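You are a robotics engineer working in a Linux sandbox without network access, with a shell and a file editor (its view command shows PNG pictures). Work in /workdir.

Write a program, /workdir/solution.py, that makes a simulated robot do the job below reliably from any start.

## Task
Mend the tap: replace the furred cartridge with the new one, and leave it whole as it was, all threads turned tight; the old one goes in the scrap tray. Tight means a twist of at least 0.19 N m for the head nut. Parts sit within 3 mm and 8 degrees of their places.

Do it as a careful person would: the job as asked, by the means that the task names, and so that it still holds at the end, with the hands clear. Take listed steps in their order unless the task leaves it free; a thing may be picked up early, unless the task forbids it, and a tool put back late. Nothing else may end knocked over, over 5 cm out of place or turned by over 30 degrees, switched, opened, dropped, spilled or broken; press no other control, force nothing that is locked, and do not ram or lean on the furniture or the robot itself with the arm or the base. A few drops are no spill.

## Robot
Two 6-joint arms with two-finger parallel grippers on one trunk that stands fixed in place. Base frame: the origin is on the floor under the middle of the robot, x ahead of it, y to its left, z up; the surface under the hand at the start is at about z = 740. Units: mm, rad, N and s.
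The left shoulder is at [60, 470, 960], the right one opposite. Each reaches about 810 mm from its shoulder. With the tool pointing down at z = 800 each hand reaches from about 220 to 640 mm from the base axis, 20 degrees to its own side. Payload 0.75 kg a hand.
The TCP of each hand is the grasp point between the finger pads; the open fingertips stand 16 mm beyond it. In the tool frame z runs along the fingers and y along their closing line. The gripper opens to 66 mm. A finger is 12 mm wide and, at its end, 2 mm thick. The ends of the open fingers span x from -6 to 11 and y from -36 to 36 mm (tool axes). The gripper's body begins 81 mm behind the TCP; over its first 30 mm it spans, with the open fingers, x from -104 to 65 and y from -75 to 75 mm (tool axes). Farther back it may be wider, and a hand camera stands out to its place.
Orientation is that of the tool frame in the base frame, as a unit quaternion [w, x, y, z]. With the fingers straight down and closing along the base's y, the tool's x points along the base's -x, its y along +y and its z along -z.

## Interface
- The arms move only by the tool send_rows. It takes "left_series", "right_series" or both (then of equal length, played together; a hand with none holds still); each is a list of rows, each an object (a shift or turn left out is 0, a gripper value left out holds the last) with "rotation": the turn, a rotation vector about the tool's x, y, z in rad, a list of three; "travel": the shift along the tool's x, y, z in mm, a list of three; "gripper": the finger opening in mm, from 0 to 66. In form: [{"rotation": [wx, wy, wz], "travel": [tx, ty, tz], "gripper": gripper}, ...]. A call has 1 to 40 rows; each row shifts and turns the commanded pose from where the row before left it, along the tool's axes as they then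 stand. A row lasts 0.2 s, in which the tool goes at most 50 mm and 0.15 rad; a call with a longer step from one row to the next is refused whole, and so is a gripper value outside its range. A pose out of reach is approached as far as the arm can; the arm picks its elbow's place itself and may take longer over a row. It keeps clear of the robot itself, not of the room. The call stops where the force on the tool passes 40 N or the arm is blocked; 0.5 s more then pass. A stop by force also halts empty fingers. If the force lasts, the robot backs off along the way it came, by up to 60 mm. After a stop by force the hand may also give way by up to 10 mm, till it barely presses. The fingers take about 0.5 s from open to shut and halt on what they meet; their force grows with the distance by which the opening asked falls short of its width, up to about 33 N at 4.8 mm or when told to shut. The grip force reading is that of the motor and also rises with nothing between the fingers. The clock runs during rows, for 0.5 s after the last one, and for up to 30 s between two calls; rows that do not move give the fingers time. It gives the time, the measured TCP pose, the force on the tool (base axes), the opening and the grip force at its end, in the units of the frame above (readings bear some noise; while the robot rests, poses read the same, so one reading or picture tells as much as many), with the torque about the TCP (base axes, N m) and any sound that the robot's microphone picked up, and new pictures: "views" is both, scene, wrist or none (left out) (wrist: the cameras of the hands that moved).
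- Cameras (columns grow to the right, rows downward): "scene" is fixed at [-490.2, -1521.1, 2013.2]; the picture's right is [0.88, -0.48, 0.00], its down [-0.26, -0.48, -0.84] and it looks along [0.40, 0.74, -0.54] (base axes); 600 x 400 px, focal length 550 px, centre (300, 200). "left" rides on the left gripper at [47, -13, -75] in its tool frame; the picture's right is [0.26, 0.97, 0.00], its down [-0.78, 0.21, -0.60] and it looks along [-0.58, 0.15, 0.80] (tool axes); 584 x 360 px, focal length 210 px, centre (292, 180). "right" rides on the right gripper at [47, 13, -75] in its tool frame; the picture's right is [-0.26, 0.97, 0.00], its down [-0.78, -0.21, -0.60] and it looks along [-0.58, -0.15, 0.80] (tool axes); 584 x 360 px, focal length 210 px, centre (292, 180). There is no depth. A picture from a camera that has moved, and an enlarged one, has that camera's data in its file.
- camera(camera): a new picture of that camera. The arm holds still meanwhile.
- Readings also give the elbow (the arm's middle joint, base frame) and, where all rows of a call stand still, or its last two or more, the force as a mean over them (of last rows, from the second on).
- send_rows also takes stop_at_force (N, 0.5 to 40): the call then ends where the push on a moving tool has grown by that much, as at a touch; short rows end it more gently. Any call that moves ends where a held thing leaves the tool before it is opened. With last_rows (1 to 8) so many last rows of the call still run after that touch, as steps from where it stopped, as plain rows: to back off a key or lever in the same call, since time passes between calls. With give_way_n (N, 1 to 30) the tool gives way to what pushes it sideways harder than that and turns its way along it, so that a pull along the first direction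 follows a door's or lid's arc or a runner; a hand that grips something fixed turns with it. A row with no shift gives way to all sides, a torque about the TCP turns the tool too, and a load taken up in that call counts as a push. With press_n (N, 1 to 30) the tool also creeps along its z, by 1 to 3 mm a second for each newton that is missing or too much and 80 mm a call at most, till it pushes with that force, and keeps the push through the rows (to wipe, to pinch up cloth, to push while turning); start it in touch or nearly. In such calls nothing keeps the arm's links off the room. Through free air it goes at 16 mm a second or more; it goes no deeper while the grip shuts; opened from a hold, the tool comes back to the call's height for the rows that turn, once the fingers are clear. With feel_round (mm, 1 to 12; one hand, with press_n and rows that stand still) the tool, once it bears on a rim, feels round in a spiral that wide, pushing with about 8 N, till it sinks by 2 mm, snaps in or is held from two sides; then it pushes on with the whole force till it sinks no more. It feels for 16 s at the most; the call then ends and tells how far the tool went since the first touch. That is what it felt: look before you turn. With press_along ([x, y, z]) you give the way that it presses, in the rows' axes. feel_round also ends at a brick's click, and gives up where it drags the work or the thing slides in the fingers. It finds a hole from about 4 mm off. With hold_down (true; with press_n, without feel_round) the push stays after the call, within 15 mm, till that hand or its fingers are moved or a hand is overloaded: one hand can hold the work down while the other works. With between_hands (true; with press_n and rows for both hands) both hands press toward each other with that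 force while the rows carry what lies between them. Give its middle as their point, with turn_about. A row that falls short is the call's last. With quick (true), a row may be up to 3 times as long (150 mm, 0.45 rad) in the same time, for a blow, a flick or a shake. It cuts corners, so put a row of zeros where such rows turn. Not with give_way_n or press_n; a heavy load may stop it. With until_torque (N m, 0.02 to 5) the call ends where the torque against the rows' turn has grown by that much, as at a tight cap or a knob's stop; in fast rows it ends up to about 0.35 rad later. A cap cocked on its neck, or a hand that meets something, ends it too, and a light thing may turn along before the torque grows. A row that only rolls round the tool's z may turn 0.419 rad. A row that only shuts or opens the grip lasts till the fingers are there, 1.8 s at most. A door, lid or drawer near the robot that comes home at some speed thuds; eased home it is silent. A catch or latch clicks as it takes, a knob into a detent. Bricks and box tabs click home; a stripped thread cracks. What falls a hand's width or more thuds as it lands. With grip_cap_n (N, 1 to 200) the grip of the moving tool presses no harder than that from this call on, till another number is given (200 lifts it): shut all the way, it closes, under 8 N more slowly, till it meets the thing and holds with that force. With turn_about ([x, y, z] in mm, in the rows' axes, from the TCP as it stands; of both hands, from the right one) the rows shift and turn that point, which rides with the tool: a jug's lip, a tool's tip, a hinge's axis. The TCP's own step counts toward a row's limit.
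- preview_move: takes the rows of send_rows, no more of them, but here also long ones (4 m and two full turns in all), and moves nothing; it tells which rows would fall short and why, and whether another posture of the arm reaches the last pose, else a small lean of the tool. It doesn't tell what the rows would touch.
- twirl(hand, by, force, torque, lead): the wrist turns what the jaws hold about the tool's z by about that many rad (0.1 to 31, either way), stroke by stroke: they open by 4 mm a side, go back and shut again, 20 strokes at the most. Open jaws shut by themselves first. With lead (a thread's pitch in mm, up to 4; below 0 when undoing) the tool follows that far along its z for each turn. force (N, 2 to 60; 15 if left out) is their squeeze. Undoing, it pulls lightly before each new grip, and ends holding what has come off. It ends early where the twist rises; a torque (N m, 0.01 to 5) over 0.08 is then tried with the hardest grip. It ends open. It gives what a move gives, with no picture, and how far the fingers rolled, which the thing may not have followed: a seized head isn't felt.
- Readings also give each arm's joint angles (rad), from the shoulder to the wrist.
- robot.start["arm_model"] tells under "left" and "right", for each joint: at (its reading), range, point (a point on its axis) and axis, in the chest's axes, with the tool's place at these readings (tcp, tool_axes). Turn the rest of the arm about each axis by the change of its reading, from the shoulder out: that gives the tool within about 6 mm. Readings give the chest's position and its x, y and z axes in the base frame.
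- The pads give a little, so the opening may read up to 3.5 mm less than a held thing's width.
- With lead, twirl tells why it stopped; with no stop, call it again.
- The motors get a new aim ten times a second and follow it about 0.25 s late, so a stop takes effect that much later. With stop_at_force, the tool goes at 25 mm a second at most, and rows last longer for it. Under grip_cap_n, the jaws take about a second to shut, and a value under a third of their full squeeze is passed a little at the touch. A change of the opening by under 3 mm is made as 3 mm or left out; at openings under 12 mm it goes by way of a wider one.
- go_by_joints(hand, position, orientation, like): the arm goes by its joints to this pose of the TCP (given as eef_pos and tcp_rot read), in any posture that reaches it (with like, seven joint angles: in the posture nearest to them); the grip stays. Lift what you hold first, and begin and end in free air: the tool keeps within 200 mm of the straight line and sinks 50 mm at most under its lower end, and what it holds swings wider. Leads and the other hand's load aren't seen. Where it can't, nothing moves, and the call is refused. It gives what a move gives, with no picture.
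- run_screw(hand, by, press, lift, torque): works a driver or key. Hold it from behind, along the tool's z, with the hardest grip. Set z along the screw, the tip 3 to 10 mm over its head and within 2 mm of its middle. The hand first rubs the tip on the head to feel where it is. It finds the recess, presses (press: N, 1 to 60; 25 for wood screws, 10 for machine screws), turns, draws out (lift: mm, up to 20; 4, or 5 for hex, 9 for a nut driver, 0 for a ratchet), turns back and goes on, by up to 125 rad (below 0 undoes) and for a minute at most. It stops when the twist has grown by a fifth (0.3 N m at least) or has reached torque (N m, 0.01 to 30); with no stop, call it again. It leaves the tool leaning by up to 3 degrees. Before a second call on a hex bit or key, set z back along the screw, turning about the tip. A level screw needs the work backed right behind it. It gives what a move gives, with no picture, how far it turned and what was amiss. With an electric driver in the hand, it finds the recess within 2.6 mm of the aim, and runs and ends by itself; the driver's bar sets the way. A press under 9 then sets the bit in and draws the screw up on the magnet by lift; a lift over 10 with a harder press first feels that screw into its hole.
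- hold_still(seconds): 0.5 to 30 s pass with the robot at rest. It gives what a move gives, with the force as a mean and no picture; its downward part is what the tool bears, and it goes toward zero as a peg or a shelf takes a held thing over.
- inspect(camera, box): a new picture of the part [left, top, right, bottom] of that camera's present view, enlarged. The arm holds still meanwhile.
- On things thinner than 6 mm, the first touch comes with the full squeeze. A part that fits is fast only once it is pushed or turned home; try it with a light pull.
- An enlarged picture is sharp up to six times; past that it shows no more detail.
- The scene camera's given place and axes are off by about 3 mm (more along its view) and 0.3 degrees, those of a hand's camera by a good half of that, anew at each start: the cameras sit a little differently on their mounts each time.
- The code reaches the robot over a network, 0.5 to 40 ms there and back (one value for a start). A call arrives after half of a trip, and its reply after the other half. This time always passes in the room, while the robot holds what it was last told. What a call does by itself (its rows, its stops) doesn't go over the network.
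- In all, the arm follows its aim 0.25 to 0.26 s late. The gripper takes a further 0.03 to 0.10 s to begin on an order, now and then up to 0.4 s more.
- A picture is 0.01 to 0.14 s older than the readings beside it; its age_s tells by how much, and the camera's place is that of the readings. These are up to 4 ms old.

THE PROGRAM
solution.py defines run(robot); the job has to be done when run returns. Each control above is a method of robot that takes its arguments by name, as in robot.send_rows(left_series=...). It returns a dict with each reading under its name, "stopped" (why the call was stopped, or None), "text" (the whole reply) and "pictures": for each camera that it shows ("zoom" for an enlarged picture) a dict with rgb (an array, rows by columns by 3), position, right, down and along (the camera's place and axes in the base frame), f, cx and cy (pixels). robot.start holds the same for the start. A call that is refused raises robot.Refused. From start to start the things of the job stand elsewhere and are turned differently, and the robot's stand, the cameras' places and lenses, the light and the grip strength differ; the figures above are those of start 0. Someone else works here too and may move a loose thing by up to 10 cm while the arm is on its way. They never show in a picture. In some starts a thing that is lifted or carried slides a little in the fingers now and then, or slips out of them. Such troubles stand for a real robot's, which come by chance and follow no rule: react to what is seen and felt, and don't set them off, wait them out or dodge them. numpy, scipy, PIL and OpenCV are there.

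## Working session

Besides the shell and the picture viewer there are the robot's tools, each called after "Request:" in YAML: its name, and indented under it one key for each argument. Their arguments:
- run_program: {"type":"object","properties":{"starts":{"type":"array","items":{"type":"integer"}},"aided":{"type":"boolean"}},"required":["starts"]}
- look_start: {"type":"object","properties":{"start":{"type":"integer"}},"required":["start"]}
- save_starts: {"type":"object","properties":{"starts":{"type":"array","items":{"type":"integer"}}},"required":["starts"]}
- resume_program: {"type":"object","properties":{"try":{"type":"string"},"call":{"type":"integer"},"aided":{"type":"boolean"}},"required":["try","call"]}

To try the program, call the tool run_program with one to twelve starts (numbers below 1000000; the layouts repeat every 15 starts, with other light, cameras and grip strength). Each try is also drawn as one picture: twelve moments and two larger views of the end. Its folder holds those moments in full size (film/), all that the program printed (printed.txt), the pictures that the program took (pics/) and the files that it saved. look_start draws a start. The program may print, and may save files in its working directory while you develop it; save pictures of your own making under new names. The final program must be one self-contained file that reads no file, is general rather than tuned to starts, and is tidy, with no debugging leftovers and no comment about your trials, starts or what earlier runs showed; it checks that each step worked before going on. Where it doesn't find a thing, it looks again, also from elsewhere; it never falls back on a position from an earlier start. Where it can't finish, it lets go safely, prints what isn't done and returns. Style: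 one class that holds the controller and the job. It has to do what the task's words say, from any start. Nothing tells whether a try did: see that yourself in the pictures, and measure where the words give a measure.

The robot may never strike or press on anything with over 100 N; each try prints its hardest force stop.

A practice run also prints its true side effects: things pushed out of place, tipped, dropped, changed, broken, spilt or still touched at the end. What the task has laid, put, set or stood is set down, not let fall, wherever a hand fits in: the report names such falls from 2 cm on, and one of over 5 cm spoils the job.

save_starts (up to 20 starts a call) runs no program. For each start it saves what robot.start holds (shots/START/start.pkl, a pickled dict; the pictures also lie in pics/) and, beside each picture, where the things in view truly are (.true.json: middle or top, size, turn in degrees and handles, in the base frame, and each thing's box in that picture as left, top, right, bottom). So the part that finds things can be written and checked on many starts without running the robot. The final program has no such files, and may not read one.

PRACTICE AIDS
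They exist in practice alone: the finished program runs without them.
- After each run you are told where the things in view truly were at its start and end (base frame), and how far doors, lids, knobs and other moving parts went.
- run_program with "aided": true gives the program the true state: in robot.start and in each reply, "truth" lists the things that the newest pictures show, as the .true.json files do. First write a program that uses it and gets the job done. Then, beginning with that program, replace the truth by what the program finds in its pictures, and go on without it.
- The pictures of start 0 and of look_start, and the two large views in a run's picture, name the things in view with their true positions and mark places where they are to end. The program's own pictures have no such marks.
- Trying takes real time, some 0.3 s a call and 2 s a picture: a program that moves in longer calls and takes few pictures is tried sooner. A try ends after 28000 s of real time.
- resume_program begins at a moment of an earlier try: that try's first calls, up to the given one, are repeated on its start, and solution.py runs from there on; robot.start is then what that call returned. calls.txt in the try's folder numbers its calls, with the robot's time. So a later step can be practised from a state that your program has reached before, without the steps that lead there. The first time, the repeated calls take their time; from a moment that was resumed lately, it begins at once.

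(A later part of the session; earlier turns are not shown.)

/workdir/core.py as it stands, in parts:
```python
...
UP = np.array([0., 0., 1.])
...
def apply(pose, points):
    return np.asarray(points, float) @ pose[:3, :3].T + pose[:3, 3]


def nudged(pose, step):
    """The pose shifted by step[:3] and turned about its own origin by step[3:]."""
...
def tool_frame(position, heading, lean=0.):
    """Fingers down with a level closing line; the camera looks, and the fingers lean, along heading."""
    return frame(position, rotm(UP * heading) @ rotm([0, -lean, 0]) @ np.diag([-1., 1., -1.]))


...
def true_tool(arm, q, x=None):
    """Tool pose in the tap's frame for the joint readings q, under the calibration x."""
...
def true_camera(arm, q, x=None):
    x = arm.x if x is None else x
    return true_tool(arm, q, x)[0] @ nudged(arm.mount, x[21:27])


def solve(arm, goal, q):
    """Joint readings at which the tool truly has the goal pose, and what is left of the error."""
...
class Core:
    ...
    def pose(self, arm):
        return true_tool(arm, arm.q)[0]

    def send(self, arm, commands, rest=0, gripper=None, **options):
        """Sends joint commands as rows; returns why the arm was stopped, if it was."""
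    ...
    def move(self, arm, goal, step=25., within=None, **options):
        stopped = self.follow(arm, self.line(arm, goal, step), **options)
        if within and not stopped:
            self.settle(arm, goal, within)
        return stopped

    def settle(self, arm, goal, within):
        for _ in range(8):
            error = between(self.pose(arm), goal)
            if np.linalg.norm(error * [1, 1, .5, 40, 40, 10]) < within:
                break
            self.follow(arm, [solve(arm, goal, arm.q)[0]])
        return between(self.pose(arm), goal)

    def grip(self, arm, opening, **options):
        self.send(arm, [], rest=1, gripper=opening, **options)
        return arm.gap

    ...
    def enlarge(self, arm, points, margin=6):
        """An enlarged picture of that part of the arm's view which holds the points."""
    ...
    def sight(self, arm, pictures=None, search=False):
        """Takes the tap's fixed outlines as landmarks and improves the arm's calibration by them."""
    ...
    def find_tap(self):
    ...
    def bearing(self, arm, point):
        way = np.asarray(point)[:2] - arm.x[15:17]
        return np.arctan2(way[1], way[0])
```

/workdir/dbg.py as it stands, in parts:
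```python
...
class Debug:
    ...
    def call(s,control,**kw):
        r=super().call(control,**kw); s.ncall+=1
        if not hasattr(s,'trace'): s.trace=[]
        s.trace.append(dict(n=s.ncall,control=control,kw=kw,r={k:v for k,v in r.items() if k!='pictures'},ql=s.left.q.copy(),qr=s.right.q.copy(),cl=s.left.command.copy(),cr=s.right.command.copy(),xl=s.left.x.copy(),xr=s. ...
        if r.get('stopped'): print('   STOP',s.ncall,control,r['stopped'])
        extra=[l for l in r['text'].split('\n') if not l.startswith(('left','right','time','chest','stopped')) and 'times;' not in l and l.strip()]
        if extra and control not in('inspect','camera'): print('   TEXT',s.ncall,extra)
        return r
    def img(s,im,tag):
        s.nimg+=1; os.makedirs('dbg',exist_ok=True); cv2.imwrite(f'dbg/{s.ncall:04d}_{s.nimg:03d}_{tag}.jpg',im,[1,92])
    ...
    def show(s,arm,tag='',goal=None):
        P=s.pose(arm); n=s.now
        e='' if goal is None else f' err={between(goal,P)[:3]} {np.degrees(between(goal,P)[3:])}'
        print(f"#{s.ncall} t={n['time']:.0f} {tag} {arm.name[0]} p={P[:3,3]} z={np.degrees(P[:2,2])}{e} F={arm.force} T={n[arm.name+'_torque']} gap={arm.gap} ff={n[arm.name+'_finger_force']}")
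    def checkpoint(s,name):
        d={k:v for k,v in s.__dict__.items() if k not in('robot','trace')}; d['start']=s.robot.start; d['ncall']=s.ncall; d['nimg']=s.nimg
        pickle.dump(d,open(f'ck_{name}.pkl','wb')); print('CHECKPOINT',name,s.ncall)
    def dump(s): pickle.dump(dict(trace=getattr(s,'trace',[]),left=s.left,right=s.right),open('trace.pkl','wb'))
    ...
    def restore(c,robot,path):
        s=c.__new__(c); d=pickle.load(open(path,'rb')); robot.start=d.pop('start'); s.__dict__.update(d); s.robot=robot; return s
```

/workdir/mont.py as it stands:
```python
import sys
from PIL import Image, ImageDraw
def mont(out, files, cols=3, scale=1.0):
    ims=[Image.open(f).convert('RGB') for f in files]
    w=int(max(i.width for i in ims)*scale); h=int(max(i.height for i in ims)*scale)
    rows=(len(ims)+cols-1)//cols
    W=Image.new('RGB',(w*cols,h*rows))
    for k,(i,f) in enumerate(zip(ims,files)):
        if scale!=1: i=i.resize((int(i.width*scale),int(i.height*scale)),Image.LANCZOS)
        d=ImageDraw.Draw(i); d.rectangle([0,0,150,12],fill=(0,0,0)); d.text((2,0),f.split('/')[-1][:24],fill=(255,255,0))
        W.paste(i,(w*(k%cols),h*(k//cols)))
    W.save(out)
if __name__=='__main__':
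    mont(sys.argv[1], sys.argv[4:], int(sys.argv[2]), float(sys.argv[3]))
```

```bash
cd /workdir && cat >> dbg.py <<'EOF'

def truth(s,r=None,names=None):
    r=r or s.now
    for t in r.get('truth',[]) or []:
        if names is None or any(n in t['name'] for n in names): print('      TRUE',{k:v for k,v in t.items() if k!='box'})
def zoom(s,arm,centre,half,tag):
    c=np.array(centre,float); pts=c+np.array([[a,b,d] for a in(-1,1) for b in(-1,1) for d in(-1,1)])*half
    p=s.enlarge(arm,pts,0); s.img(p['rgb'][:,:,::-1].copy(),tag)
    cam=true_camera(arm,arm.q); os.makedirs('shots',exist_ok=True)
    pickle.dump(dict(pic={k:v for k,v in p.items() if k!='smooth'},cam=cam,tool=s.pose(arm),gap=arm.gap),open(f'shots/{s.ncall:04d}_{tag}.pkl','wb'))
    return p
def whole(s,arm,tag):
    p=s.call('camera',camera=arm.name)['pictures'][arm.name]; s.img(p['rgb'][:,:,::-1].copy(),tag)
    cam=true_camera(arm,arm.q); os.makedirs('shots',exist_ok=True)
    pickle.dump(dict(pic={k:v for k,v in p.items() if k!='smooth'},cam=cam,tool=s.pose(arm),gap=arm.gap),open(f'shots/{s.ncall:04d}_{tag}.pkl','wb'))
    return p
EOF
cat > solution.py <<'EOF'
import sys,os; sys.path.insert(0,'/workdir')
from dbg import *
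class J(Debug,Core): pass
def run(robot):
    s=J(robot)
    try:
        print(s.find_tap())
        L,R=s.left,s.right
        s.move(L,tool_frame(np.r_[L.x[15:17]+[200,-150],300],-.5))
        for arm,sg in ((R,1),(L,-1)):
            b=s.bearing(arm,[0,0]); u=np.array([np.cos(b),np.sin(b),0]); far=np.linalg.norm(arm.x[15:17])
            back=max(50,far-530)
            first=True
            for bk,z,dh,lean in ((back,260,-.5*sg,0),(back,250,.6*sg,0),(back,250,-1.3*sg,0),(back+60,230,0,.35),(back,240,0,0)):
                g=tool_frame(-u*bk+UP*z,b+dh,lean); s.move(arm,g,rest=1); s.show(arm,'move',g)
                s.sight(arm,search=first); first=False
            if arm is R: s.move(arm,tool_frame(np.r_[arm.x[15:17]+[200,150*sg],300],.5*sg))
        b=s.bearing(L,[0,0]); u=np.array([np.cos(b),np.sin(b),0])
        s.move(L,tool_frame(-u*170+UP*130,b,.6),rest=1)
        whole(s,L,'obs'); zoom(s,L,[0,0,140],[30,30,50],'obsz')
        s.checkpoint('cal')
        b=s.bearing(R,[0,0])
        g=tool_frame([0,0,230],b); s.move(R,g,within=1.); s.show(R,'above',g); s.sight(R)
        g=tool_frame([0,0,168],b); s.move(R,g,10,within=1.); s.show(R,'at',g)
        whole(s,R,'at'); whole(s,L,'obs')
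        s.checkpoint('atcap')
        s.grip(R,0); s.show(R,'grip',g); s.cap_on=False
        zoom(s,L,[0,0,150],[30,30,50],'obsz')
        for k in range(12):
            s.send(R,[solve(R,nudged(true_tool(R,R.command)[0],UP*3),R.command)[0]],rest=1); s.show(R,'pull',g)
        zoom(s,L,[0,0,170],[30,30,50],'obsz')
        g=tool_frame([0,0,260],b); s.move(R,g,10); s.show(R,'up',g)
        whole(s,L,'obs'); truth(s); zoom(s,L,[0,0,160],[25,25,40],'obsz');whole(s,R,'held'); truth(s)
        s.checkpoint('capup')
    finally: s.dump()
EOF
```

```text
(no output)
```

Request:
run_program:
  starts: [4]
  aided: true

```text
start 4: the program ran to its end; ended at 78 s after 60 calls; force stops 0; side effects: tp cap is still touched; picture: runs/008_start4/film.png
truly, at the start (base frame, mm): new cartridge middle [446.0, -175.0, 789.0], turned -90.0 degrees; head nut middle [396.0, -40.0, 871.0], turned -90.0 degrees; push cap middle [396.0, -40.0, 904.0], turned -90.0 degrees; scrap top [414.0, 162.0, 744.0], turned -109.0 degrees; leaflet middle [619.0, -127.0, 873.0], turned -88.0 degrees; blue connector middle [398.0, -424.0, 748.0], turned -90.0 degrees; scrap tray middle [414.0, 162.0, 755.0], turned -109.0 degrees; blue tube middle [270.0, -460.0, 743.0]; blue connector middle [398.0, -496.0, 748.0], turned -90.0 degrees
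truly, at the end (base frame, mm): new cartridge middle [446.0, -175.0, 789.0], turned -90.0 degrees; return spring middle [396.0, -40.0, 896.0], turned -90.0 degrees; head nut middle [396.0, -40.0, 871.0], turned -90.0 degrees; push cap middle [396.0, -39.0, 999.0], turned -90.0 degrees; furred cartridge middle [396.0, -40.0, 871.0], turned -90.0 degrees; scrap top [414.0, 162.0, 744.0], turned -109.0 degrees; scrap tray middle [414.0, 162.0, 755.0], turned -109.0 degrees; leaflet middle [619.0, -127.0, 873.0], turned -88.0 degrees
57 t=78 up r p=[  0.42   1.41 265.64] z=[0.34 0.63] err=[0.42 1.41 5.64] [ 0.63 -0.34  0.07] F=[-10.9 -12.7  -5.3] T=[0.02, -0.09, 0.06] gap=36.3 ff=32.8
      TRUE {'name': 'new cartridge', 'centre': [446.0, -175.0, 789.0], 'size': [31.0, 31.0, 91.0], 'yaw': -90.0, 'tilt': 0, 'foot_top_z': [744.0, 835.0]}
      TRUE {'name': 'return spring', 'centre': [396.0, -40.0, 896.0], 'size': [19.0, 18.0, 22.0], 'yaw': -90.0, 'tilt': 0, 'foot_top_z': [885.0, 907.0]}
      TRUE {'name': 'head nut', 'centre': [396.0, -40.0, 871.0], 'size': [44.0, 42.0, 43.0], 'yaw': -90.0, 'tilt': 0, 'foot_top_z': [850.0, 893.0]}
      TRUE {'name': 'push cap', 'centre': [396.0, -39.0, 999.0], 'size': [39.0, 39.0, 37.0], 'yaw': -90.0, 'tilt': 1, 'foot_top_z': [980.0, 1018.0]}
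      TRUE {'name': 'furred cartridge', 'centre': [396.0, -40.0, 871.0], 'size': [31.0, 31.0, 91.0], 'yaw': -90.0, 'tilt': 0, 'foot_top_z': [826.0, 917.0]}
      TRUE {'name': 'scrap', 'top': [414.0, 162.0, 744.0], 'size': [134.0, 104.0], 'yaw': -109.0}
      TRUE {'name': 'scrap tray', 'centre': [414.0, 162.0, 755.0], 'size': [140.0, 110.0, 30.0], 'yaw': -109.0, 'tilt': 0, 'foot_top_z': [740.0, 770.0]}
      TRUE {'name': 'leaflet', 'centre': [619.0, -127.0, 873.0], 'size': [420.0, 193.0, 265.0], 'yaw': -88.0, 'tilt': 0, 'foot_top_z': [740.0, 1005.0]}
      TRUE {'name': 'new cartridge', 'centre': [446.0, -175.0, 789.0], 'size': [31.0, 31.0, 91.0], 'yaw': -90.0, 'tilt': 0, 'foot_top_z': [744.0, 835.0]}
      TRUE {'name': 'return spring', 'centre': [396.0, -40.0, 896.0], 'size': [19.0, 18.0, 22.0], 'yaw': -90.0, 'tilt': 0, 'foot_top_z': [885.0, 907.0]}
      TRUE {'name': 'head nut', 'centre': [396.0, -40.0, 871.0], 'size': [44.0, 42.0, 43.0], 'yaw': -90.0, 'tilt': 0, 'foot_top_z': [850.0, 893.0]}
      TRUE {'name': 'push cap', 'centre': [396.0, -39.0, 999.0], 'size': [39.0, 39.0, 37.0], 'yaw': -90.0, 'tilt': 1, 'foot_top_z': [980.0, 1018.0]}
      TRUE {'name': 'furred cartridge', 'centre': [396.0, -40.0, 871.0], 'size': [31.0, 31.0, 91.0], 'yaw': -90.0, 'tilt': 0, 'foot_top_z': [826.0, 917.0]}
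      TRUE {'name': 'scrap', 'top': [414.0, 162.0, 744.0], 'size': [134.0, 104.0], 'yaw': -109.0}
      TRUE {'name': 'scrap tray', 'centre': [414.0, 162.0, 755.0], 'size': [140.0, 110.0, 30.0], 'yaw': -109.0, 'tilt': 0, 'foot_top_z': [740.0, 770.0]}
      TRUE {'name': 'leaflet', 'centre': [619.0, -127.0, 873.0], 'size': [420.0, 193.0, 265.0], 'yaw': -88.0, 'tilt': 0, 'foot_top_z': [740.0, 1005.0]}
CHECKPOINT capup 60
```

```bash
cd /workdir/runs/008_start4 && grep -v TRUE printed.txt | tail -32; ls dbg; cd dbg; python3 /workdir/mont.py /tmp/m.png 3 1 *obs*.jpg *_at.jpg *held.jpg
```

```text
   sight#11 r at [-30.18 -38.77 237.94] good=192 shift=[ 0.13  0.2  -0.08] rot=[0.09 0.03 0.01]
#13 t=29 move l p=[-45.52  65.34 254.72] z=[-0.34  0.64] err=[-3.38 -2.28 -5.28] [ 0.64  0.34 -0.2 ] F=[-7.6 14.7 -6.1] T=[-0.1, 0.0, -0.12] gap=65.9 ff=0.0
   sight#14 l at [-45.52  65.34 254.72] good=101 shift=[-10.65  -8.41   2.09] rot=[ 0.92 -0.64  1.18]
#15 t=33 move l p=[-42.29  66.61 246.28] z=[-0.38  0.12] err=[-0.14 -1.01 -3.72] [0.12 0.38 0.01] F=[  9.9 -14.6   2.7] T=[0.03, 0.13, 0.12] gap=65.9 ff=0.0
   sight#16 l at [-42.28  66.61 246.28] good=134 shift=[-2.9   0.61 -0.17] rot=[-0.16  0.01  0.03]
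#17 t=40 move l p=[-40.69  67.91 252.89] z=[0.28 0.09] err=[1.45 0.29 2.89] [ 0.09 -0.28  0.11] F=[-6.8 10.9 -5.1] T=[-0.01, -0.09, -0.1] gap=65.9 ff=0.0
   sight#18 l at [-40.53  68.04 252.98] good=170 shift=[ 0.92  0.86 -0.5 ] rot=[ 0.1   0.13 -0.01]
#19 t=44 move l p=[-74.97 123.29 227.98] z=[ 10.24 -16.36] err=[-1.08  4.75 -2.02] [0.31 0.2  0.15] F=[ 5.  -8.3  0.2] T=[0.03, 0.1, 0.1] gap=65.9 ff=0.0
   sight#20 l at [-75.04 123.02 228.29] good=151 shift=[-0.54 -1.08  0.05] rot=[ 0.1  -0.13 -0.06]
#21 t=46 move l p=[-44.23  66.52 238.09] z=[-0.02  0.61] err=[-2.08 -1.1  -1.91] [ 0.61  0.02 -0.1 ] F=[-8.4 13.7 -3.8] T=[-0.02, -0.01, -0.11] gap=65.9 ff=0.1
   sight#22 l at [-44.02  66.64 238.15] good=156 shift=[ 0.35 -0.12 -0.05] rot=[ 0.01 -0.07 -0.  ]
CHECKPOINT cal 25
#33 t=58 above r p=[ -0.01   0.49 229.  ] z=[0.04 0.2 ] err=[-0.01  0.49 -1.  ] [ 0.2  -0.04 -0.09] F=[ 6.7 11.3  3.2] T=[-0.09, 0.0, 0.08] gap=65.9 ff=0.1
   sight#34 r at [ -0.03   0.43 229.  ] good=167 shift=[ 0.11 -0.09  0.13] rot=[-0.04  0.03  0.08]
#39 t=64 at r p=[  0.48  -0.5  167.54] z=[ 0.11 -0.07] err=[ 0.48 -0.5  -0.46] [-0.07 -0.11 -0.11] F=[-6.9 -7.  -3.1] T=[0.07, 0.02, -0.11] gap=65.9 ff=0.1
CHECKPOINT atcap 41
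   TEXT 42 ['heard: pop']
#42 t=65 grip r p=[  0.95   0.64 169.61] z=[0.36 0.04] err=[0.95 0.64 1.61] [ 0.04 -0.36  0.08] F=[-2.7 -4.5 -0.2] T=[-0.05, 0.12, 0.03] gap=36.4 ff=32.8
#44 t=66 pull r p=[  1.08   0.36 171.11] z=[ 0.36 -0.1 ] err=[1.08 0.36 3.11] [-0.1  -0.36  0.09] F=[-8.3 -8.8 -1.6] T=[0.09, -0.03, -0.03] gap=36.3 ff=32.9
#45 t=67 pull r p=[  0.82   0.06 173.48] z=[ 0.28 -0.23] err=[0.82 0.06 5.48] [-0.23 -0.28  0.09] F=[-7.3 -9.2 -3.9] T=[0.07, 0.03, 0.0] gap=36.3 ff=32.9
#46 t=68 pull r p=[  0.77  -0.34 174.95] z=[ 0.17 -0.35] err=[ 0.77 -0.34  6.95] [-0.35 -0.17  0.07] F=[-5.  -7.  -3.6] T=[0.13, 0.02, -0.05] gap=36.3 ff=33.2
#47 t=68 pull r p=[  0.31  -0.47 176.94] z=[ 0.08 -0.46] err=[ 0.31 -0.47  8.94] [-0.46 -0.08  0.08] F=[-5.5 -6.8 -4.1] T=[0.15, -0.02, -0.02] gap=36.3 ff=32.9
#48 t=70 pull r p=[  0.89   0.14 181.18] z=[ 0.17 -0.34] err=[ 0.89  0.14 13.18] [-0.34 -0.17  0.07] F=[-5.3 -6.2 -3.3] T=[0.09, -0.05, 0.0] gap=36.3 ff=32.8
#49 t=70 pull r p=[  0.8    0.17 183.69] z=[ 0.13 -0.37] err=[ 0.8   0.17 15.69] [-0.37 -0.13  0.07] F=[-5.9 -7.3 -4. ] T=[0.08, 0.03, -0.03] gap=36.3 ff=32.9
#50 t=71 pull r p=[  0.85   0.03 186.26] z=[ 0.09 -0.42] err=[ 0.85  0.03 18.26] [-0.42 -0.09  0.06] F=[-5.4 -6.6 -4.1] T=[0.09, -0.04, -0.02] gap=36.3 ff=32.6
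#51 t=72 pull r p=[  0.66   0.57 187.45] z=[ 0.06 -0.32] err=[ 0.66  0.57 19.45] [-0.32 -0.06  0.45] F=[-5.6 -5.8 -4.5] T=[0.06, -0.13, -0.1] gap=36.3 ff=33.0
#52 t=73 pull r p=[  0.96   0.45 190.84] z=[ 0.06 -0.28] err=[ 0.96  0.45 22.84] [-0.28 -0.06  0.42] F=[-5.5 -5.9 -4. ] T=[0.05, -0.1, -0.06] gap=36.3 ff=32.8
#53 t=74 pull r p=[  0.75   0.33 193.57] z=[ 0.03 -0.37] err=[ 0.75  0.33 25.57] [-0.37 -0.03  0.43] F=[-4.4 -4.2 -4. ] T=[0.07, -0.1, -0.01] gap=36.3 ff=32.8
#54 t=75 pull r p=[  0.64   0.46 195.62] z=[ 0.02 -0.36] err=[ 0.64  0.46 27.62] [-0.36 -0.02  0.44] F=[-2.6 -2.1 -4.9] T=[0.02, -0.06, -0.05] gap=36.3 ff=32.9
#55 t=76 pull r p=[  1.08   0.89 200.54] z=[ 0.11 -0.22] err=[ 1.08  0.89 32.54] [-0.22 -0.11  0.46] F=[-4.2 -3.2 -3.3] T=[0.04, -0.06, -0.05] gap=36.3 ff=32.9
#57 t=78 up r p=[  0.42   1.41 265.64] z=[0.34 0.63] err=[0.42 1.41 5.64] [ 0.63 -0.34  0.07] F=[-10.9 -12.7  -5.3] T=[0.02, -0.09, 0.06] gap=36.3 ff=32.8
CHECKPOINT capup 60
0003_001_sight.jpg
0005_002_sight.jpg
0007_003_sight.jpg
0009_004_sight.jpg
0011_005_sight.jpg
0014_006_sight.jpg
0016_007_sight.jpg
0018_008_sight.jpg
0020_009_sight.jpg
0022_010_sight.jpg
0024_011_obs.jpg
0025_012_obsz.jpg
0034_013_sight.jpg
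0040_014_at.jpg
0041_015_obs.jpg
0043_016_obsz.jpg
0056_017_obsz.jpg
0058_018_obs.jpg
0059_019_obsz.jpg
0060_020_held.jpg
```

View /tmp/m.png

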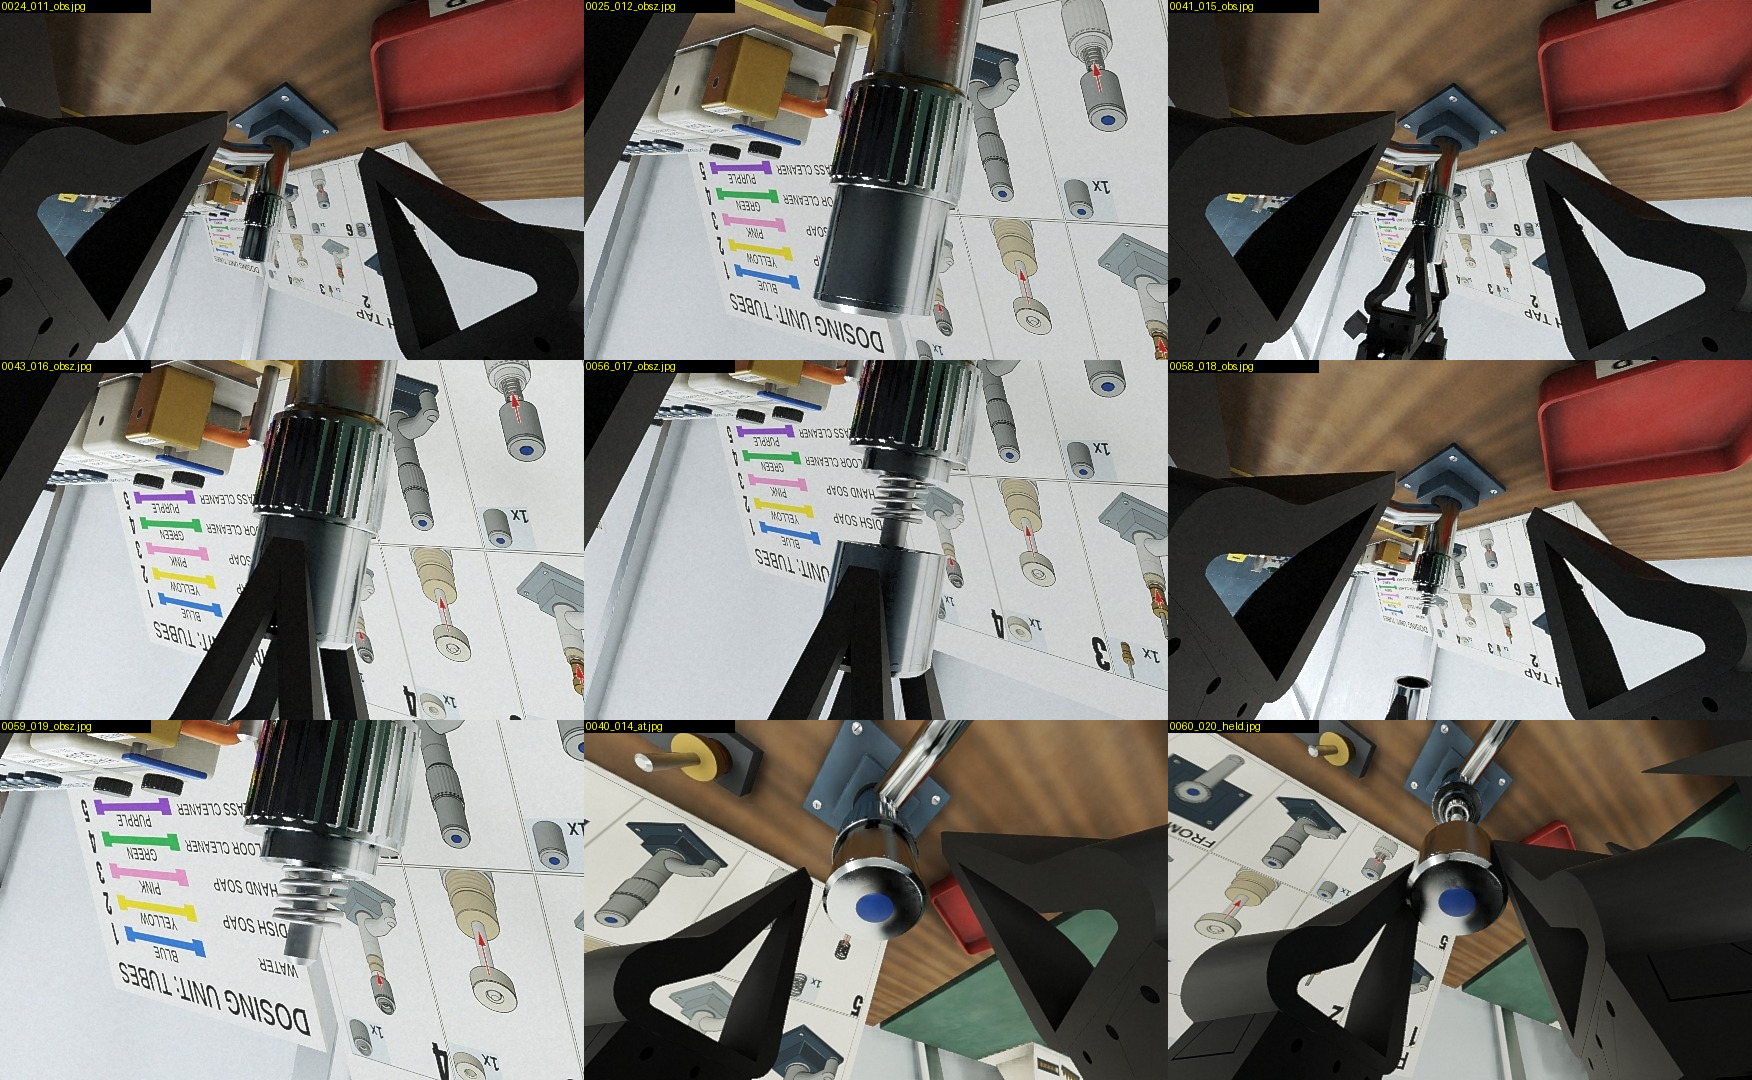

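```bash
cd /workdir && cat > solution.py <<'EOF'
import sys,os; sys.path.insert(0,'/workdir')
from dbg import *
class J(Debug,Core): pass
def run(robot):
    s=J.restore(robot,'/workdir/runs/008_start4/ck_capup.pkl')
    try:
        L,R=s.left,s.right
        bl=s.bearing(L,[0,0]); u=np.array([np.cos(bl),np.sin(bl),0])
        b=s.bearing(R,[0,0])
        cam=true_camera(L,L.q)[:3,3]; print('cam',cam)
        p=np.array([-20,20,290.]); d=(cam-p); d/=np.linalg.norm(d)
        h=np.arctan2(d[1],d[0]); lean=np.arccos(-d[2]); print(h,lean)
        g=tool_frame(p,b); ax=np.cross(-UP,d); ax/=np.linalg.norm(ax)
        g=nudged(g,np.r_[0,0,0,ax*(lean-.15)])
        s.move(R,g,rest=1); s.show(R,'tilt',g)
        zoom(s,L,apply(s.pose(R),[0,0,20]),[20,20,20],'capin'); whole(s,L,'obs')
        s.move(R,tool_frame([-20,-30,260],b))
        P=[-70,-140]; bp=s.bearing(R,P)
        s.move(R,tool_frame([*P,200],bp)); g=tool_frame([*P,35],bp); s.move(R,g,within=1.5); s.show(R,'over',g)
        for k in range(8):
            s.send(R,[solve(R,nudged(true_tool(R,R.command)[0],-UP*3),R.command)[0]],rest=1); s.show(R,'down',g)
        s.send(R,[solve(R,nudged(true_tool(R,R.command)[0],UP*6),R.command)[0]],rest=1); s.show(R,'relax',g)
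        s.grip(R,60); s.show(R,'open',g); 
        s.move(R,tool_frame([*P,100],bp),10); whole(s,R,'capdown'); truth(s,names=['cap'])
        s.move(R,tool_frame([*P,230],bp))
        g=tool_frame([0,0,220],b); s.move(R,g,within=1.); s.sight(R); zoom(s,R,[0,0,155],[22,22,22],'top')
        g=tool_frame([0,0,133],b); s.move(R,g,10,within=1.); s.show(R,'at',g)
        whole(s,R,'atnut');zoom(s,L,[0,0,140],[30,30,50],'obsz')
        s.checkpoint('atnut')
        r=s.call('twirl',hand='right',by=-3.,force=30,lead=-2); print(r['text']); s.show(R,'twirl',g)
        zoom(s,L,[0,0,140],[30,30,50],'obsz'); whole(s,L,'obs'); truth(s,names=['nut','spring','furred'])
    finally: s.dump()
EOF
```

```text
(no output)
```

Request:
resume_program:
  try: "008_start4"
  call: 60
  aided: true

```text
start 4: the program ran to its end; ended at 155 s after 39 calls; force stops 0; side effects: none; picture: runs/009_start4/film.png
truly, at the start (base frame, mm): new cartridge middle [446.0, -175.0, 789.0], turned -90.0 degrees; head nut middle [396.0, -40.0, 871.0], turned -90.0 degrees; push cap middle [396.0, -40.0, 904.0], turned -90.0 degrees; scrap top [414.0, 162.0, 744.0], turned -109.0 degrees; leaflet middle [619.0, -127.0, 873.0], turned -88.0 degrees; blue connector middle [398.0, -424.0, 748.0], turned -90.0 degrees; scrap tray middle [414.0, 162.0, 755.0], turned -109.0 degrees; blue tube middle [270.0, -460.0, 743.0]; blue connector middle [398.0, -496.0, 748.0], turned -90.0 degrees
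truly, at the end (base frame, mm): new cartridge middle [446.0, -175.0, 789.0], turned -90.0 degrees; return spring middle [396.0, -40.0, 897.0], turned 68.0 degrees; head nut middle [396.0, -40.0, 873.0], turned 68.0 degrees; push cap middle [327.0, -180.0, 758.0], turned -96.0 degrees; furred cartridge middle [396.0, -40.0, 871.0], turned -90.0 degrees; scrap top [414.0, 162.0, 744.0], turned -109.0 degrees; scrap tray middle [414.0, 162.0, 755.0], turned -109.0 degrees; leaflet middle [619.0, -127.0, 873.0], turned -88.0 degrees; blue connector middle [398.0, -424.0, 748.0], turned -90.0 degrees
r=[  2.69   2.13 -10.79] [ 0.29  0.01 -0.26] F=[-7.  -8.1 19.6] T=[-0.16, 0.19, 0.02] gap=36.3 ff=32.9
#75 t=97 down r p=[ -67.13 -137.72   24.22] z=[0.01 0.27] err=[  2.87   2.28 -10.78] [ 0.27 -0.01 -0.24] F=[-9.7 -9.9 25.3] T=[-0.14, 0.31, 0.05] gap=36.3 ff=32.4
#76 t=98 relax r p=[ -67.13 -137.73   24.14] z=[0.   0.27] err=[  2.87   2.27 -10.86] [ 0.27 -0.   -0.24] F=[-3.7 -4.3 14.6] T=[0.08, -0.03, 0.09] gap=36.3 ff=32.5
#77 t=100 open r p=[ -67.01 -137.59   23.91] z=[-0.02  0.26] err=[  2.99   2.41 -11.09] [ 0.26  0.02 -0.28] F=[ 0.7 -0.5 -0.8] T=[0.12, -0.06, -0.02] gap=60.3 ff=0.0
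      TRUE {'name': 'push cap', 'centre': [327.0, -180.0, 758.0], 'size': [39.0, 39.0, 37.0], 'yaw': -96.0, 'tilt': 0, 'foot_top_z': [740.0, 777.0]}
   sight#84 r at [ -0.49   0.3  219.58] good=138 shift=[0.06 0.18 0.1 ] rot=[ 0.07 -0.02 -0.05]
#94 t=117 at r p=[ -2.24   0.57 133.59] z=[-0.35  0.09] err=[-2.24  0.57  0.59] [0.09 0.35 0.2 ] F=[ -9.  -11.3  -0.9] T=[0.04, -0.09, -0.06] gap=60.3 ff=0.1
CHECKPOINT atnut 96
   TEXT 97 ['fingers rolled: -3.002', 'strokes: 5']
time: 155.1
left_eef_pos: [300.8, 105.4, 874.9]
left_tcp_rot: [0.269, 0.454, 0.837, -0.143]
left_wrist_force: [1.0, -0.9, 0.0]
left_mean force: [-0.02, -0.23, -0.2]
left_torque: [0.01, 0.01, -0.01]
left_finger_gap: 65.9
left_finger_force: 0.0
left_joint angles: [0.988, 0.159, 0.0, 2.185, -0.002, 0.18, -0.005]
left_elbow: [118.1, 381.9, 1247.0]
right_eef_pos: [399.7, -46.7, 874.8]
right_tcp_rot: [0.016, 0.986, -0.163, -0.014]
right_wrist_force: [7.3, 8.8, 0.2]
right_mean force: [7.68, 9.29, 1.29]
right_torque: [-0.1, 0.03, 0.07]
right_finger_gap: 62.9
right_finger_force: 0.1
right_joint angles: [0.89, 0.794, 0.0, 0.955, 0.009, 1.433, -1.925]
right_elbow: [220.9, -271.0, 1128.0]
chest position: [-0.0, -0.1, 959.8]
chest axes: [[1.0, 0.0, 0.0], [0.0, 1.0, 0.0], [0.0, 0.0, 1.0]]
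fingers rolled: -3.002
strokes: 5
#97 t=155 twirl r p=[  1.11   1.06 135.16] z=[0.26 0.22] err=[1.11 1.06 2.16] [ -0.11  -0.39 111.4 ] F=[7.3 8.8 0.2] T=[-0.1, 0.03, 0.07] gap=62.9 ff=0.1
      TRUE {'name': 'return spring', 'centre': [396.0, -40.0, 897.0], 'size': [19.0, 18.0, 22.0], 'yaw': 68.0, 'tilt': 0, 'foot_top_z': [886.0, 908.0]}
      TRUE {'name': 'head nut', 'centre': [396.0, -40.0, 873.0], 'size': [44.0, 42.0, 43.0], 'yaw': 68.0, 'tilt': 0, 'foot_top_z': [851.0, 894.0]}
      TRUE {'name': 'furred cartridge', 'centre': [396.0, -40.0, 871.0], 'size': [31.0, 31.0, 91.0], 'yaw': -90.0, 'tilt': 0, 'foot_top_z': [826.0, 917.0]}
```

```bash
cd /workdir/runs/009_start4 && grep -v TRUE printed.txt | head -22; cat calls.txt | tail -5; cd dbg; ls; python3 /workdir/mont.py /tmp/m.png 3 1 *.jpg
```

```text
cam [-149.63  204.22  168.72]
2.183974119400191 1.0768958323404785
#61 t=82 tilt r p=[-17.96  19.83 294.53] z=[-25.38  38.04] err=[ 2.04 -0.17  4.53] [ 0.28 -0.7  -0.87] F=[8.3 6.8 2.7] T=[-0.17, 0.03, 0.03] gap=36.3 ff=32.9
#67 t=90 over r p=[ -68.91 -139.43   36.24] z=[-0.3  0.1] err=[1.09 0.57 1.24] [ 0.1  0.3 -0.2] F=[-5.8 -5.1  2.4] T=[0.04, -0.03, -0.04] gap=36.3 ff=33.2
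#68 t=91 down r p=[ -68.46 -139.18   33.78] z=[-0.24  0.04] err=[ 1.54  0.82 -1.22] [ 0.04  0.24 -0.25] F=[-4.  -4.3  2.4] T=[-0.03, 0.09, 0.07] gap=36.3 ff=32.5
#69 t=92 down r p=[ -68.48 -139.04   30.63] z=[-0.25  0.03] err=[ 1.52  0.96 -4.37] [ 0.03  0.25 -0.25] F=[-4.6 -3.2  2.7] T=[-0.07, 0.08, 0.08] gap=36.3 ff=33.4
#70 t=93 down r p=[ -67.76 -138.36   27.87] z=[-0.08  0.2 ] err=[ 2.24  1.64 -7.13] [ 0.2   0.08 -0.25] F=[-2.4 -3.2  2.7] T=[-0.04, 0.08, 0.05] gap=36.3 ff=33.0
#71 t=94 down r p=[ -67.9  -138.4    24.65] z=[-0.17  0.12] err=[  2.1    1.6  -10.35] [ 0.12  0.17 -0.25] F=[-3.5 -3.3  2.2] T=[-0.04, 0.11, 0.01] gap=36.3 ff=32.9
#72 t=95 down r p=[ -67.72 -138.3    24.28] z=[-0.12  0.17] err=[  2.28   1.7  -10.72] [ 0.17  0.12 -0.26] F=[-5.  -6.1  7.4] T=[-0.11, 0.04, -0.02] gap=36.3 ff=33.0
#73 t=96 down r p=[ -67.65 -138.22   24.29] z=[-0.11  0.18] err=[  2.35   1.78 -10.71] [ 0.18  0.11 -0.26] F=[-6.6 -6.2 10.1] T=[-0.15, -0.01, 0.04] gap=36.3 ff=32.9
#74 t=96 down r p=[ -67.31 -137.87   24.21] z=[-0.01  0.29] err=[  2.69   2.13 -10.79] [ 0.29  0.01 -0.26] F=[-7.  -8.1 19.6] T=[-0.16, 0.19, 0.02] gap=36.3 ff=32.9
#75 t=97 down r p=[ -67.13 -137.72   24.22] z=[0.01 0.27] err=[  2.87   2.28 -10.78] [ 0.27 -0.01 -0.24] F=[-9.7 -9.9 25.3] T=[-0.14, 0.31, 0.05] gap=36.3 ff=32.4
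#76 t=98 relax r p=[ -67.13 -137.73   24.14] z=[0.   0.27] err=[  2.87   2.27 -10.86] [ 0.27 -0.   -0.24] F=[-3.7 -4.3 14.6] T=[0.08, -0.03, 0.09] gap=36.3 ff=32.5
#77 t=100 open r p=[ -67.01 -137.59   23.91] z=[-0.02  0.26] err=[  2.99   2.41 -11.09] [ 0.26  0.02 -0.28] F=[ 0.7 -0.5 -0.8] T=[0.12, -0.06, -0.02] gap=60.3 ff=0.0
   sight#84 r at [ -0.49   0.3  219.58] good=138 shift=[0.06 0.18 0.1 ] rot=[ 0.07 -0.02 -0.05]
#94 t=117 at r p=[ -2.24   0.57 133.59] z=[-0.35  0.09] err=[-2.24  0.57  0.59] [0.09 0.35 0.2 ] F=[ -9.  -11.3  -0.9] T=[0.04, -0.09, -0.06] gap=60.3 ff=0.1
CHECKPOINT atnut 96
   TEXT 97 ['fingers rolled: -3.002', 'strokes: 5']
time: 155.1
left_eef_pos: [300.8, 105.4, 874.9]
left_tcp_rot: [0.269, 0.454, 0.837, -0.143]
left_wrist_force: [1.0, -0.9, 0.0]
95 117.2 s camera
96 117.2 s inspect
97 155.1 s twirl
98 155.1 s inspect
99 155.2 s camera
0062_021_capin.jpg
0063_022_obs.jpg
0079_023_capdown.jpg
0084_024_sight.jpg
0085_025_top.jpg
0095_026_atnut.jpg
0096_027_obsz.jpg
0098_028_obsz.jpg
0099_029_obs.jpg
```

View /tmp/m.png

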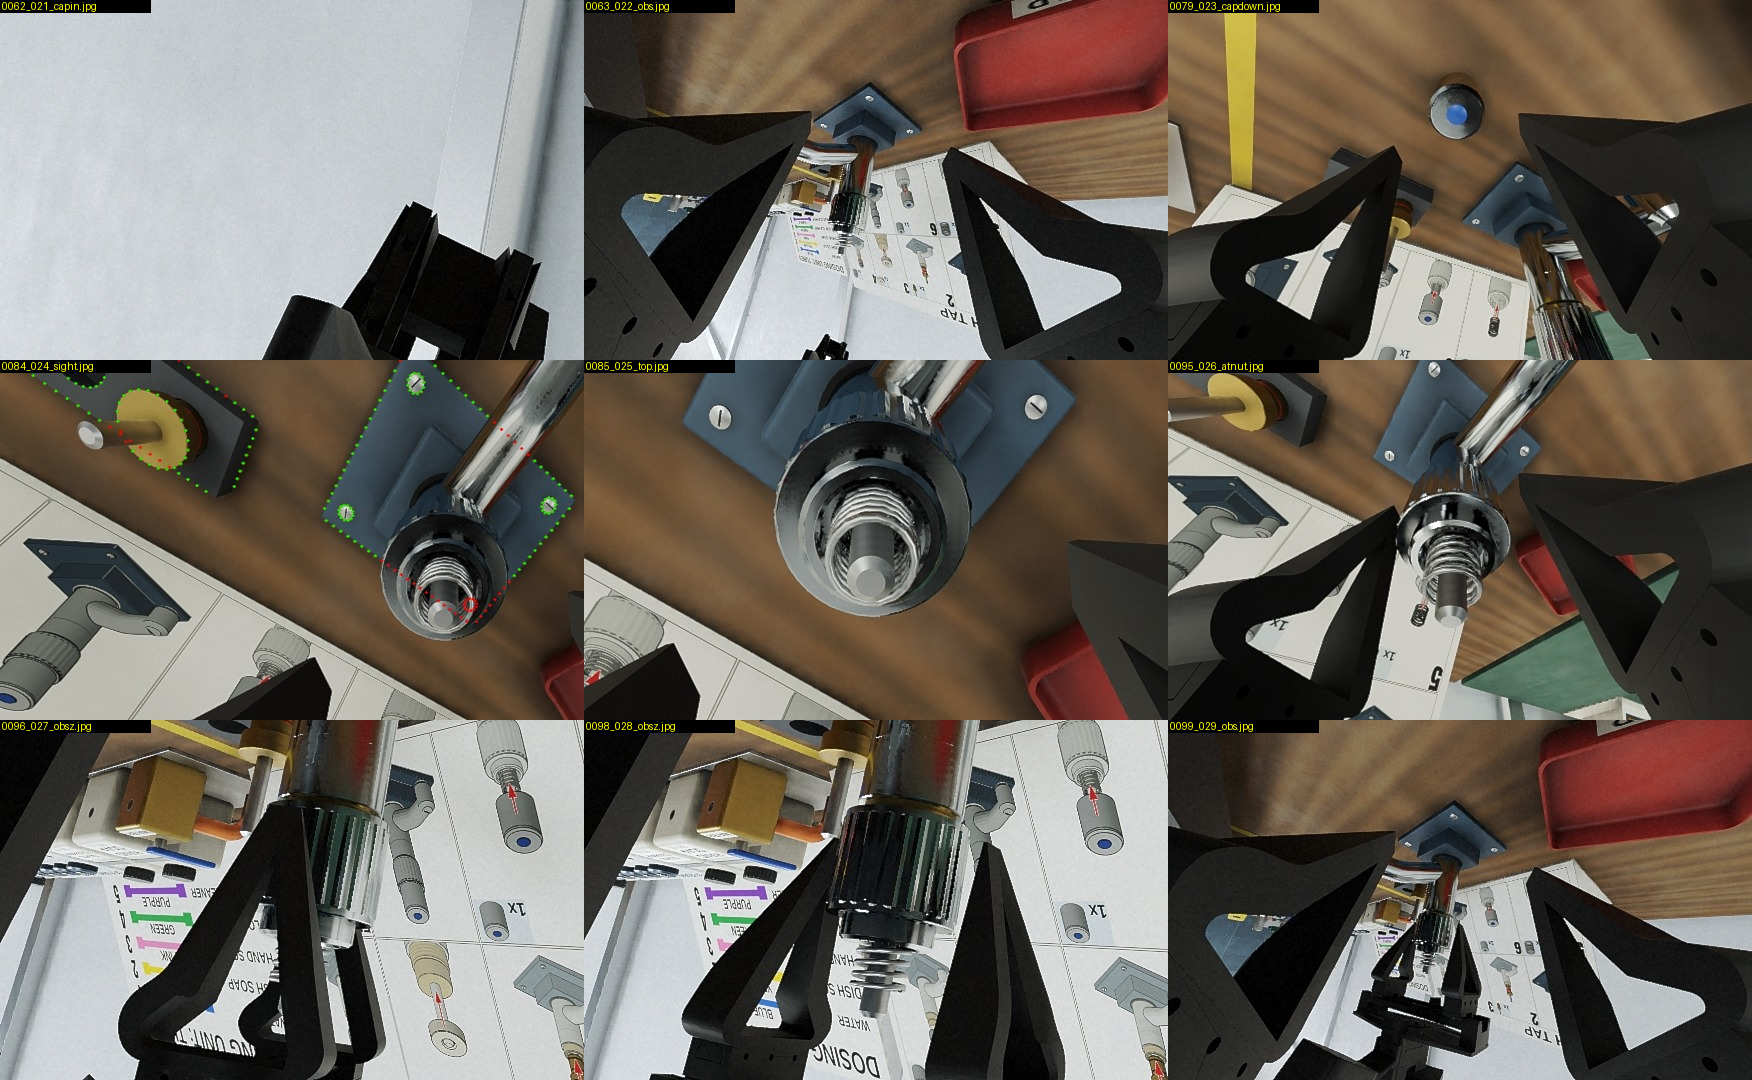

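```bash
cd /workdir && cat > solution.py <<'EOF'
import sys,os; sys.path.insert(0,'/workdir')
from dbg import *
class J(Debug,Core): pass
def run(robot):
    s=J.restore(robot,'/workdir/runs/009_start4/ck_atnut.pkl')
    try:
        L,R=s.left,s.right
        b=s.bearing(R,[0,0]); e6=np.eye(6)[5]
        print(R.limits, R.q, R.axes[5])
        def roll(a):
            n=int(abs(a)/.14)+1; return s.send(R,[R.command+e6*a*(k+1)/n for k in range(n)],rest=1)
        def lift(d):
            return s.send(R,[solve(R,nudged(true_tool(R,R.command)[0],UP*d),R.command)[0]],rest=1)
        def sh(t): s.show(R,t+f' q6={R.q[5]:.3f} lag={(R.command-R.q)*1e3}')
        g=tool_frame([0,0,135],b); s.settle(R,g,.8)
        roll(2-R.q[5]); sh('rolled')
        s.grip(R,0); sh('grip')
        for k in range(12):
            roll(-.006); sh('step')
        for k in range(5):
            roll(-.03); sh('step')
        for st in range(7):
            roll(-2-R.q[5]); sh('stroke')
            z=s.pose(R)[2,3]; lift(7); sh('pull'); 
            whole(s,L,'obs'); truth(s,names=['nut','spring'])
            if s.pose(R)[2,3]>z+4: break
            lift(-5); s.grip(R,56); roll(2-R.q[5]); sh('back'); s.grip(R,0); sh('grip')
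        s.checkpoint('off')
        for k in range(10): lift(4); sh('lift')
        zoom(s,L,[0,0,150],[30,30,50],'obsz')
        g=tool_frame([0,0,230],b); s.move(R,g,10); sh('up')
        zoom(s,L,[0,0,140],[25,25,40],'obsz'); whole(s,L,'obs'); truth(s,names=['nut','spring','furred','washer']); whole(s,R,'held')
        s.checkpoint('nutup')
    finally: s.dump()
EOF
```

```text
(no output)
```

Request:
resume_program:
  try: "009_start4"
  call: 96
  aided: true

```text
start 4: the program ran to its end; ended at 255 s after 80 calls; force stops 0; side effects: tp nut is still touched; picture: runs/010_start4/film.png
truly, at the start (base frame, mm): new cartridge middle [446.0, -175.0, 789.0], turned -90.0 degrees; head nut middle [396.0, -40.0, 871.0], turned -90.0 degrees; push cap middle [396.0, -40.0, 904.0], turned -90.0 degrees; scrap top [414.0, 162.0, 744.0], turned -109.0 degrees; leaflet middle [619.0, -127.0, 873.0], turned -88.0 degrees; blue connector middle [398.0, -424.0, 748.0], turned -90.0 degrees; scrap tray middle [414.0, 162.0, 755.0], turned -109.0 degrees; blue tube middle [270.0, -460.0, 743.0]; blue connector middle [398.0, -496.0, 748.0], turned -90.0 degrees
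truly, at the end (base frame, mm): new cartridge middle [446.0, -175.0, 789.0], turned -90.0 degrees; thrust ring middle [395.0, -40.0, 876.0], turned -90.0 degrees; return spring middle [399.0, -39.0, 992.0], turned 69.0 degrees; head nut middle [399.0, -39.0, 968.0], turned 68.0 degrees; push cap middle [327.0, -180.0, 758.0], turned -96.0 degrees; furred cartridge middle [396.0, -40.0, 871.0], turned -90.0 degrees; scrap top [414.0, 162.0, 744.0], turned -109.0 degrees; scrap tray middle [414.0, 162.0, 755.0], turned -109.0 degrees; leaflet middle [619.0, -127.0, 873.0], turned -88.0 degrees; blue connector middle [398.0, -424.0, 748.0], turned -90.0 degrees
': [44.0, 42.0, 43.0], 'yaw': -176.0, 'tilt': 1, 'foot_top_z': [863.0, 906.0]}
CHECKPOINT off 161
#162 t=240 lift q6=-1.997 lag=[  6.14 -19.54   3.91   3.42  -9.89   0.47] r p=[ -0.    -0.35 149.83] z=[-0.45 -0.84] F=[-5.9 -6.9 -3.5] T=[0.04, -0.06, -0.07] gap=43.3 ff=33.2
#163 t=241 lift q6=-1.997 lag=[  6.41 -21.48   9.67   3.89 -14.42   0.5 ] r p=[  0.42  -0.2  154.48] z=[-0.46 -0.89] F=[-5.1 -8.  -3.4] T=[0.07, -0.1, -0.06] gap=43.3 ff=32.7
#164 t=242 lift q6=-1.997 lag=[  6.07 -24.4   14.63   3.76 -17.89   0.34] r p=[  0.45   0.18 158.34] z=[-0.51 -0.95] F=[-5.8 -8.1 -5. ] T=[0.03, -0.07, -0.08] gap=43.3 ff=33.1
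#165 t=243 lift q6=-1.996 lag=[  5.67 -26.98  21.16   3.62 -20.92   0.16] r p=[  0.74   0.93 162.87] z=[-0.48 -0.9 ] F=[-6.5 -8.2 -4.5] T=[0.04, -0.1, -0.05] gap=43.3 ff=33.1
#166 t=244 lift q6=-1.996 lag=[  5.87 -28.54  18.05   3.46 -19.84   0.21] r p=[  0.47   0.47 165.08] z=[-0.62 -1.05] F=[-4.2 -6.4 -4.8] T=[0.04, -0.1, -0.07] gap=43.3 ff=33.3
#167 t=245 lift q6=-1.997 lag=[  6.09 -29.43  22.34   3.15 -21.33   0.26] r p=[  0.91   0.93 169.87] z=[-0.57 -0.96] F=[-5.2 -5.2 -3.9] T=[0.0, -0.12, -0.07] gap=43.3 ff=33.1
#168 t=246 lift q6=-1.997 lag=[  5.77 -30.77  21.06   2.98 -21.37   0.84] r p=[  0.56   0.82 172.76] z=[-0.67 -1.07] F=[-3.1 -4.4 -4.2] T=[0.02, -0.1, -0.1] gap=43.3 ff=32.9
#169 t=247 lift q6=-1.997 lag=[  5.09 -31.35  16.22   3.51 -18.66   0.55] r p=[  0.06   0.63 175.  ] z=[-0.74 -1.21] F=[-4.7 -5.2 -4.9] T=[0.06, -0.08, -0.03] gap=43.3 ff=32.9
#170 t=248 lift q6=-1.997 lag=[  5.36 -32.22  13.57   2.98 -16.47   0.63] r p=[  0.04   0.53 177.73] z=[-0.81 -1.25] F=[-1.9 -2.6 -5.4] T=[0.04, -0.11, -0.03] gap=43.3 ff=33.4
#171 t=249 lift q6=-1.997 lag=[  5.3  -32.89  13.29   3.33 -17.64   0.56] r p=[ -0.08   0.32 181.28] z=[-0.87 -1.36] F=[-1.4 -3.5 -5.3] T=[0.04, -0.1, -0.05] gap=43.3 ff=33.2
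#173 t=255 up q6=0.010 lag=[  4.23 -27.39  19.63   2.7  -16.81  14.09] r p=[  2.22  -0.21 231.97] z=[ 0.04 -0.06] F=[ 3.3  2.6 -1.2] T=[-0.06, 0.15, 0.11] gap=43.3 ff=32.6
      TRUE {'name': 'return spring', 'centre': [399.0, -39.0, 992.0], 'size': [19.0, 18.0, 22.0], 'yaw': 69.0, 'tilt': 0, 'foot_top_z': [981.0, 1003.0]}
      TRUE {'name': 'head nut', 'centre': [399.0, -39.0, 968.0], 'size': [44.0, 42.0, 43.0], 'yaw': 68.0, 'tilt': 0, 'foot_top_z': [946.0, 989.0]}
      TRUE {'name': 'furred cartridge', 'centre': [396.0, -40.0, 871.0], 'size': [31.0, 31.0, 91.0], 'yaw': -90.0, 'tilt': 0, 'foot_top_z': [826.0, 917.0]}
CHECKPOINT nutup 176
```

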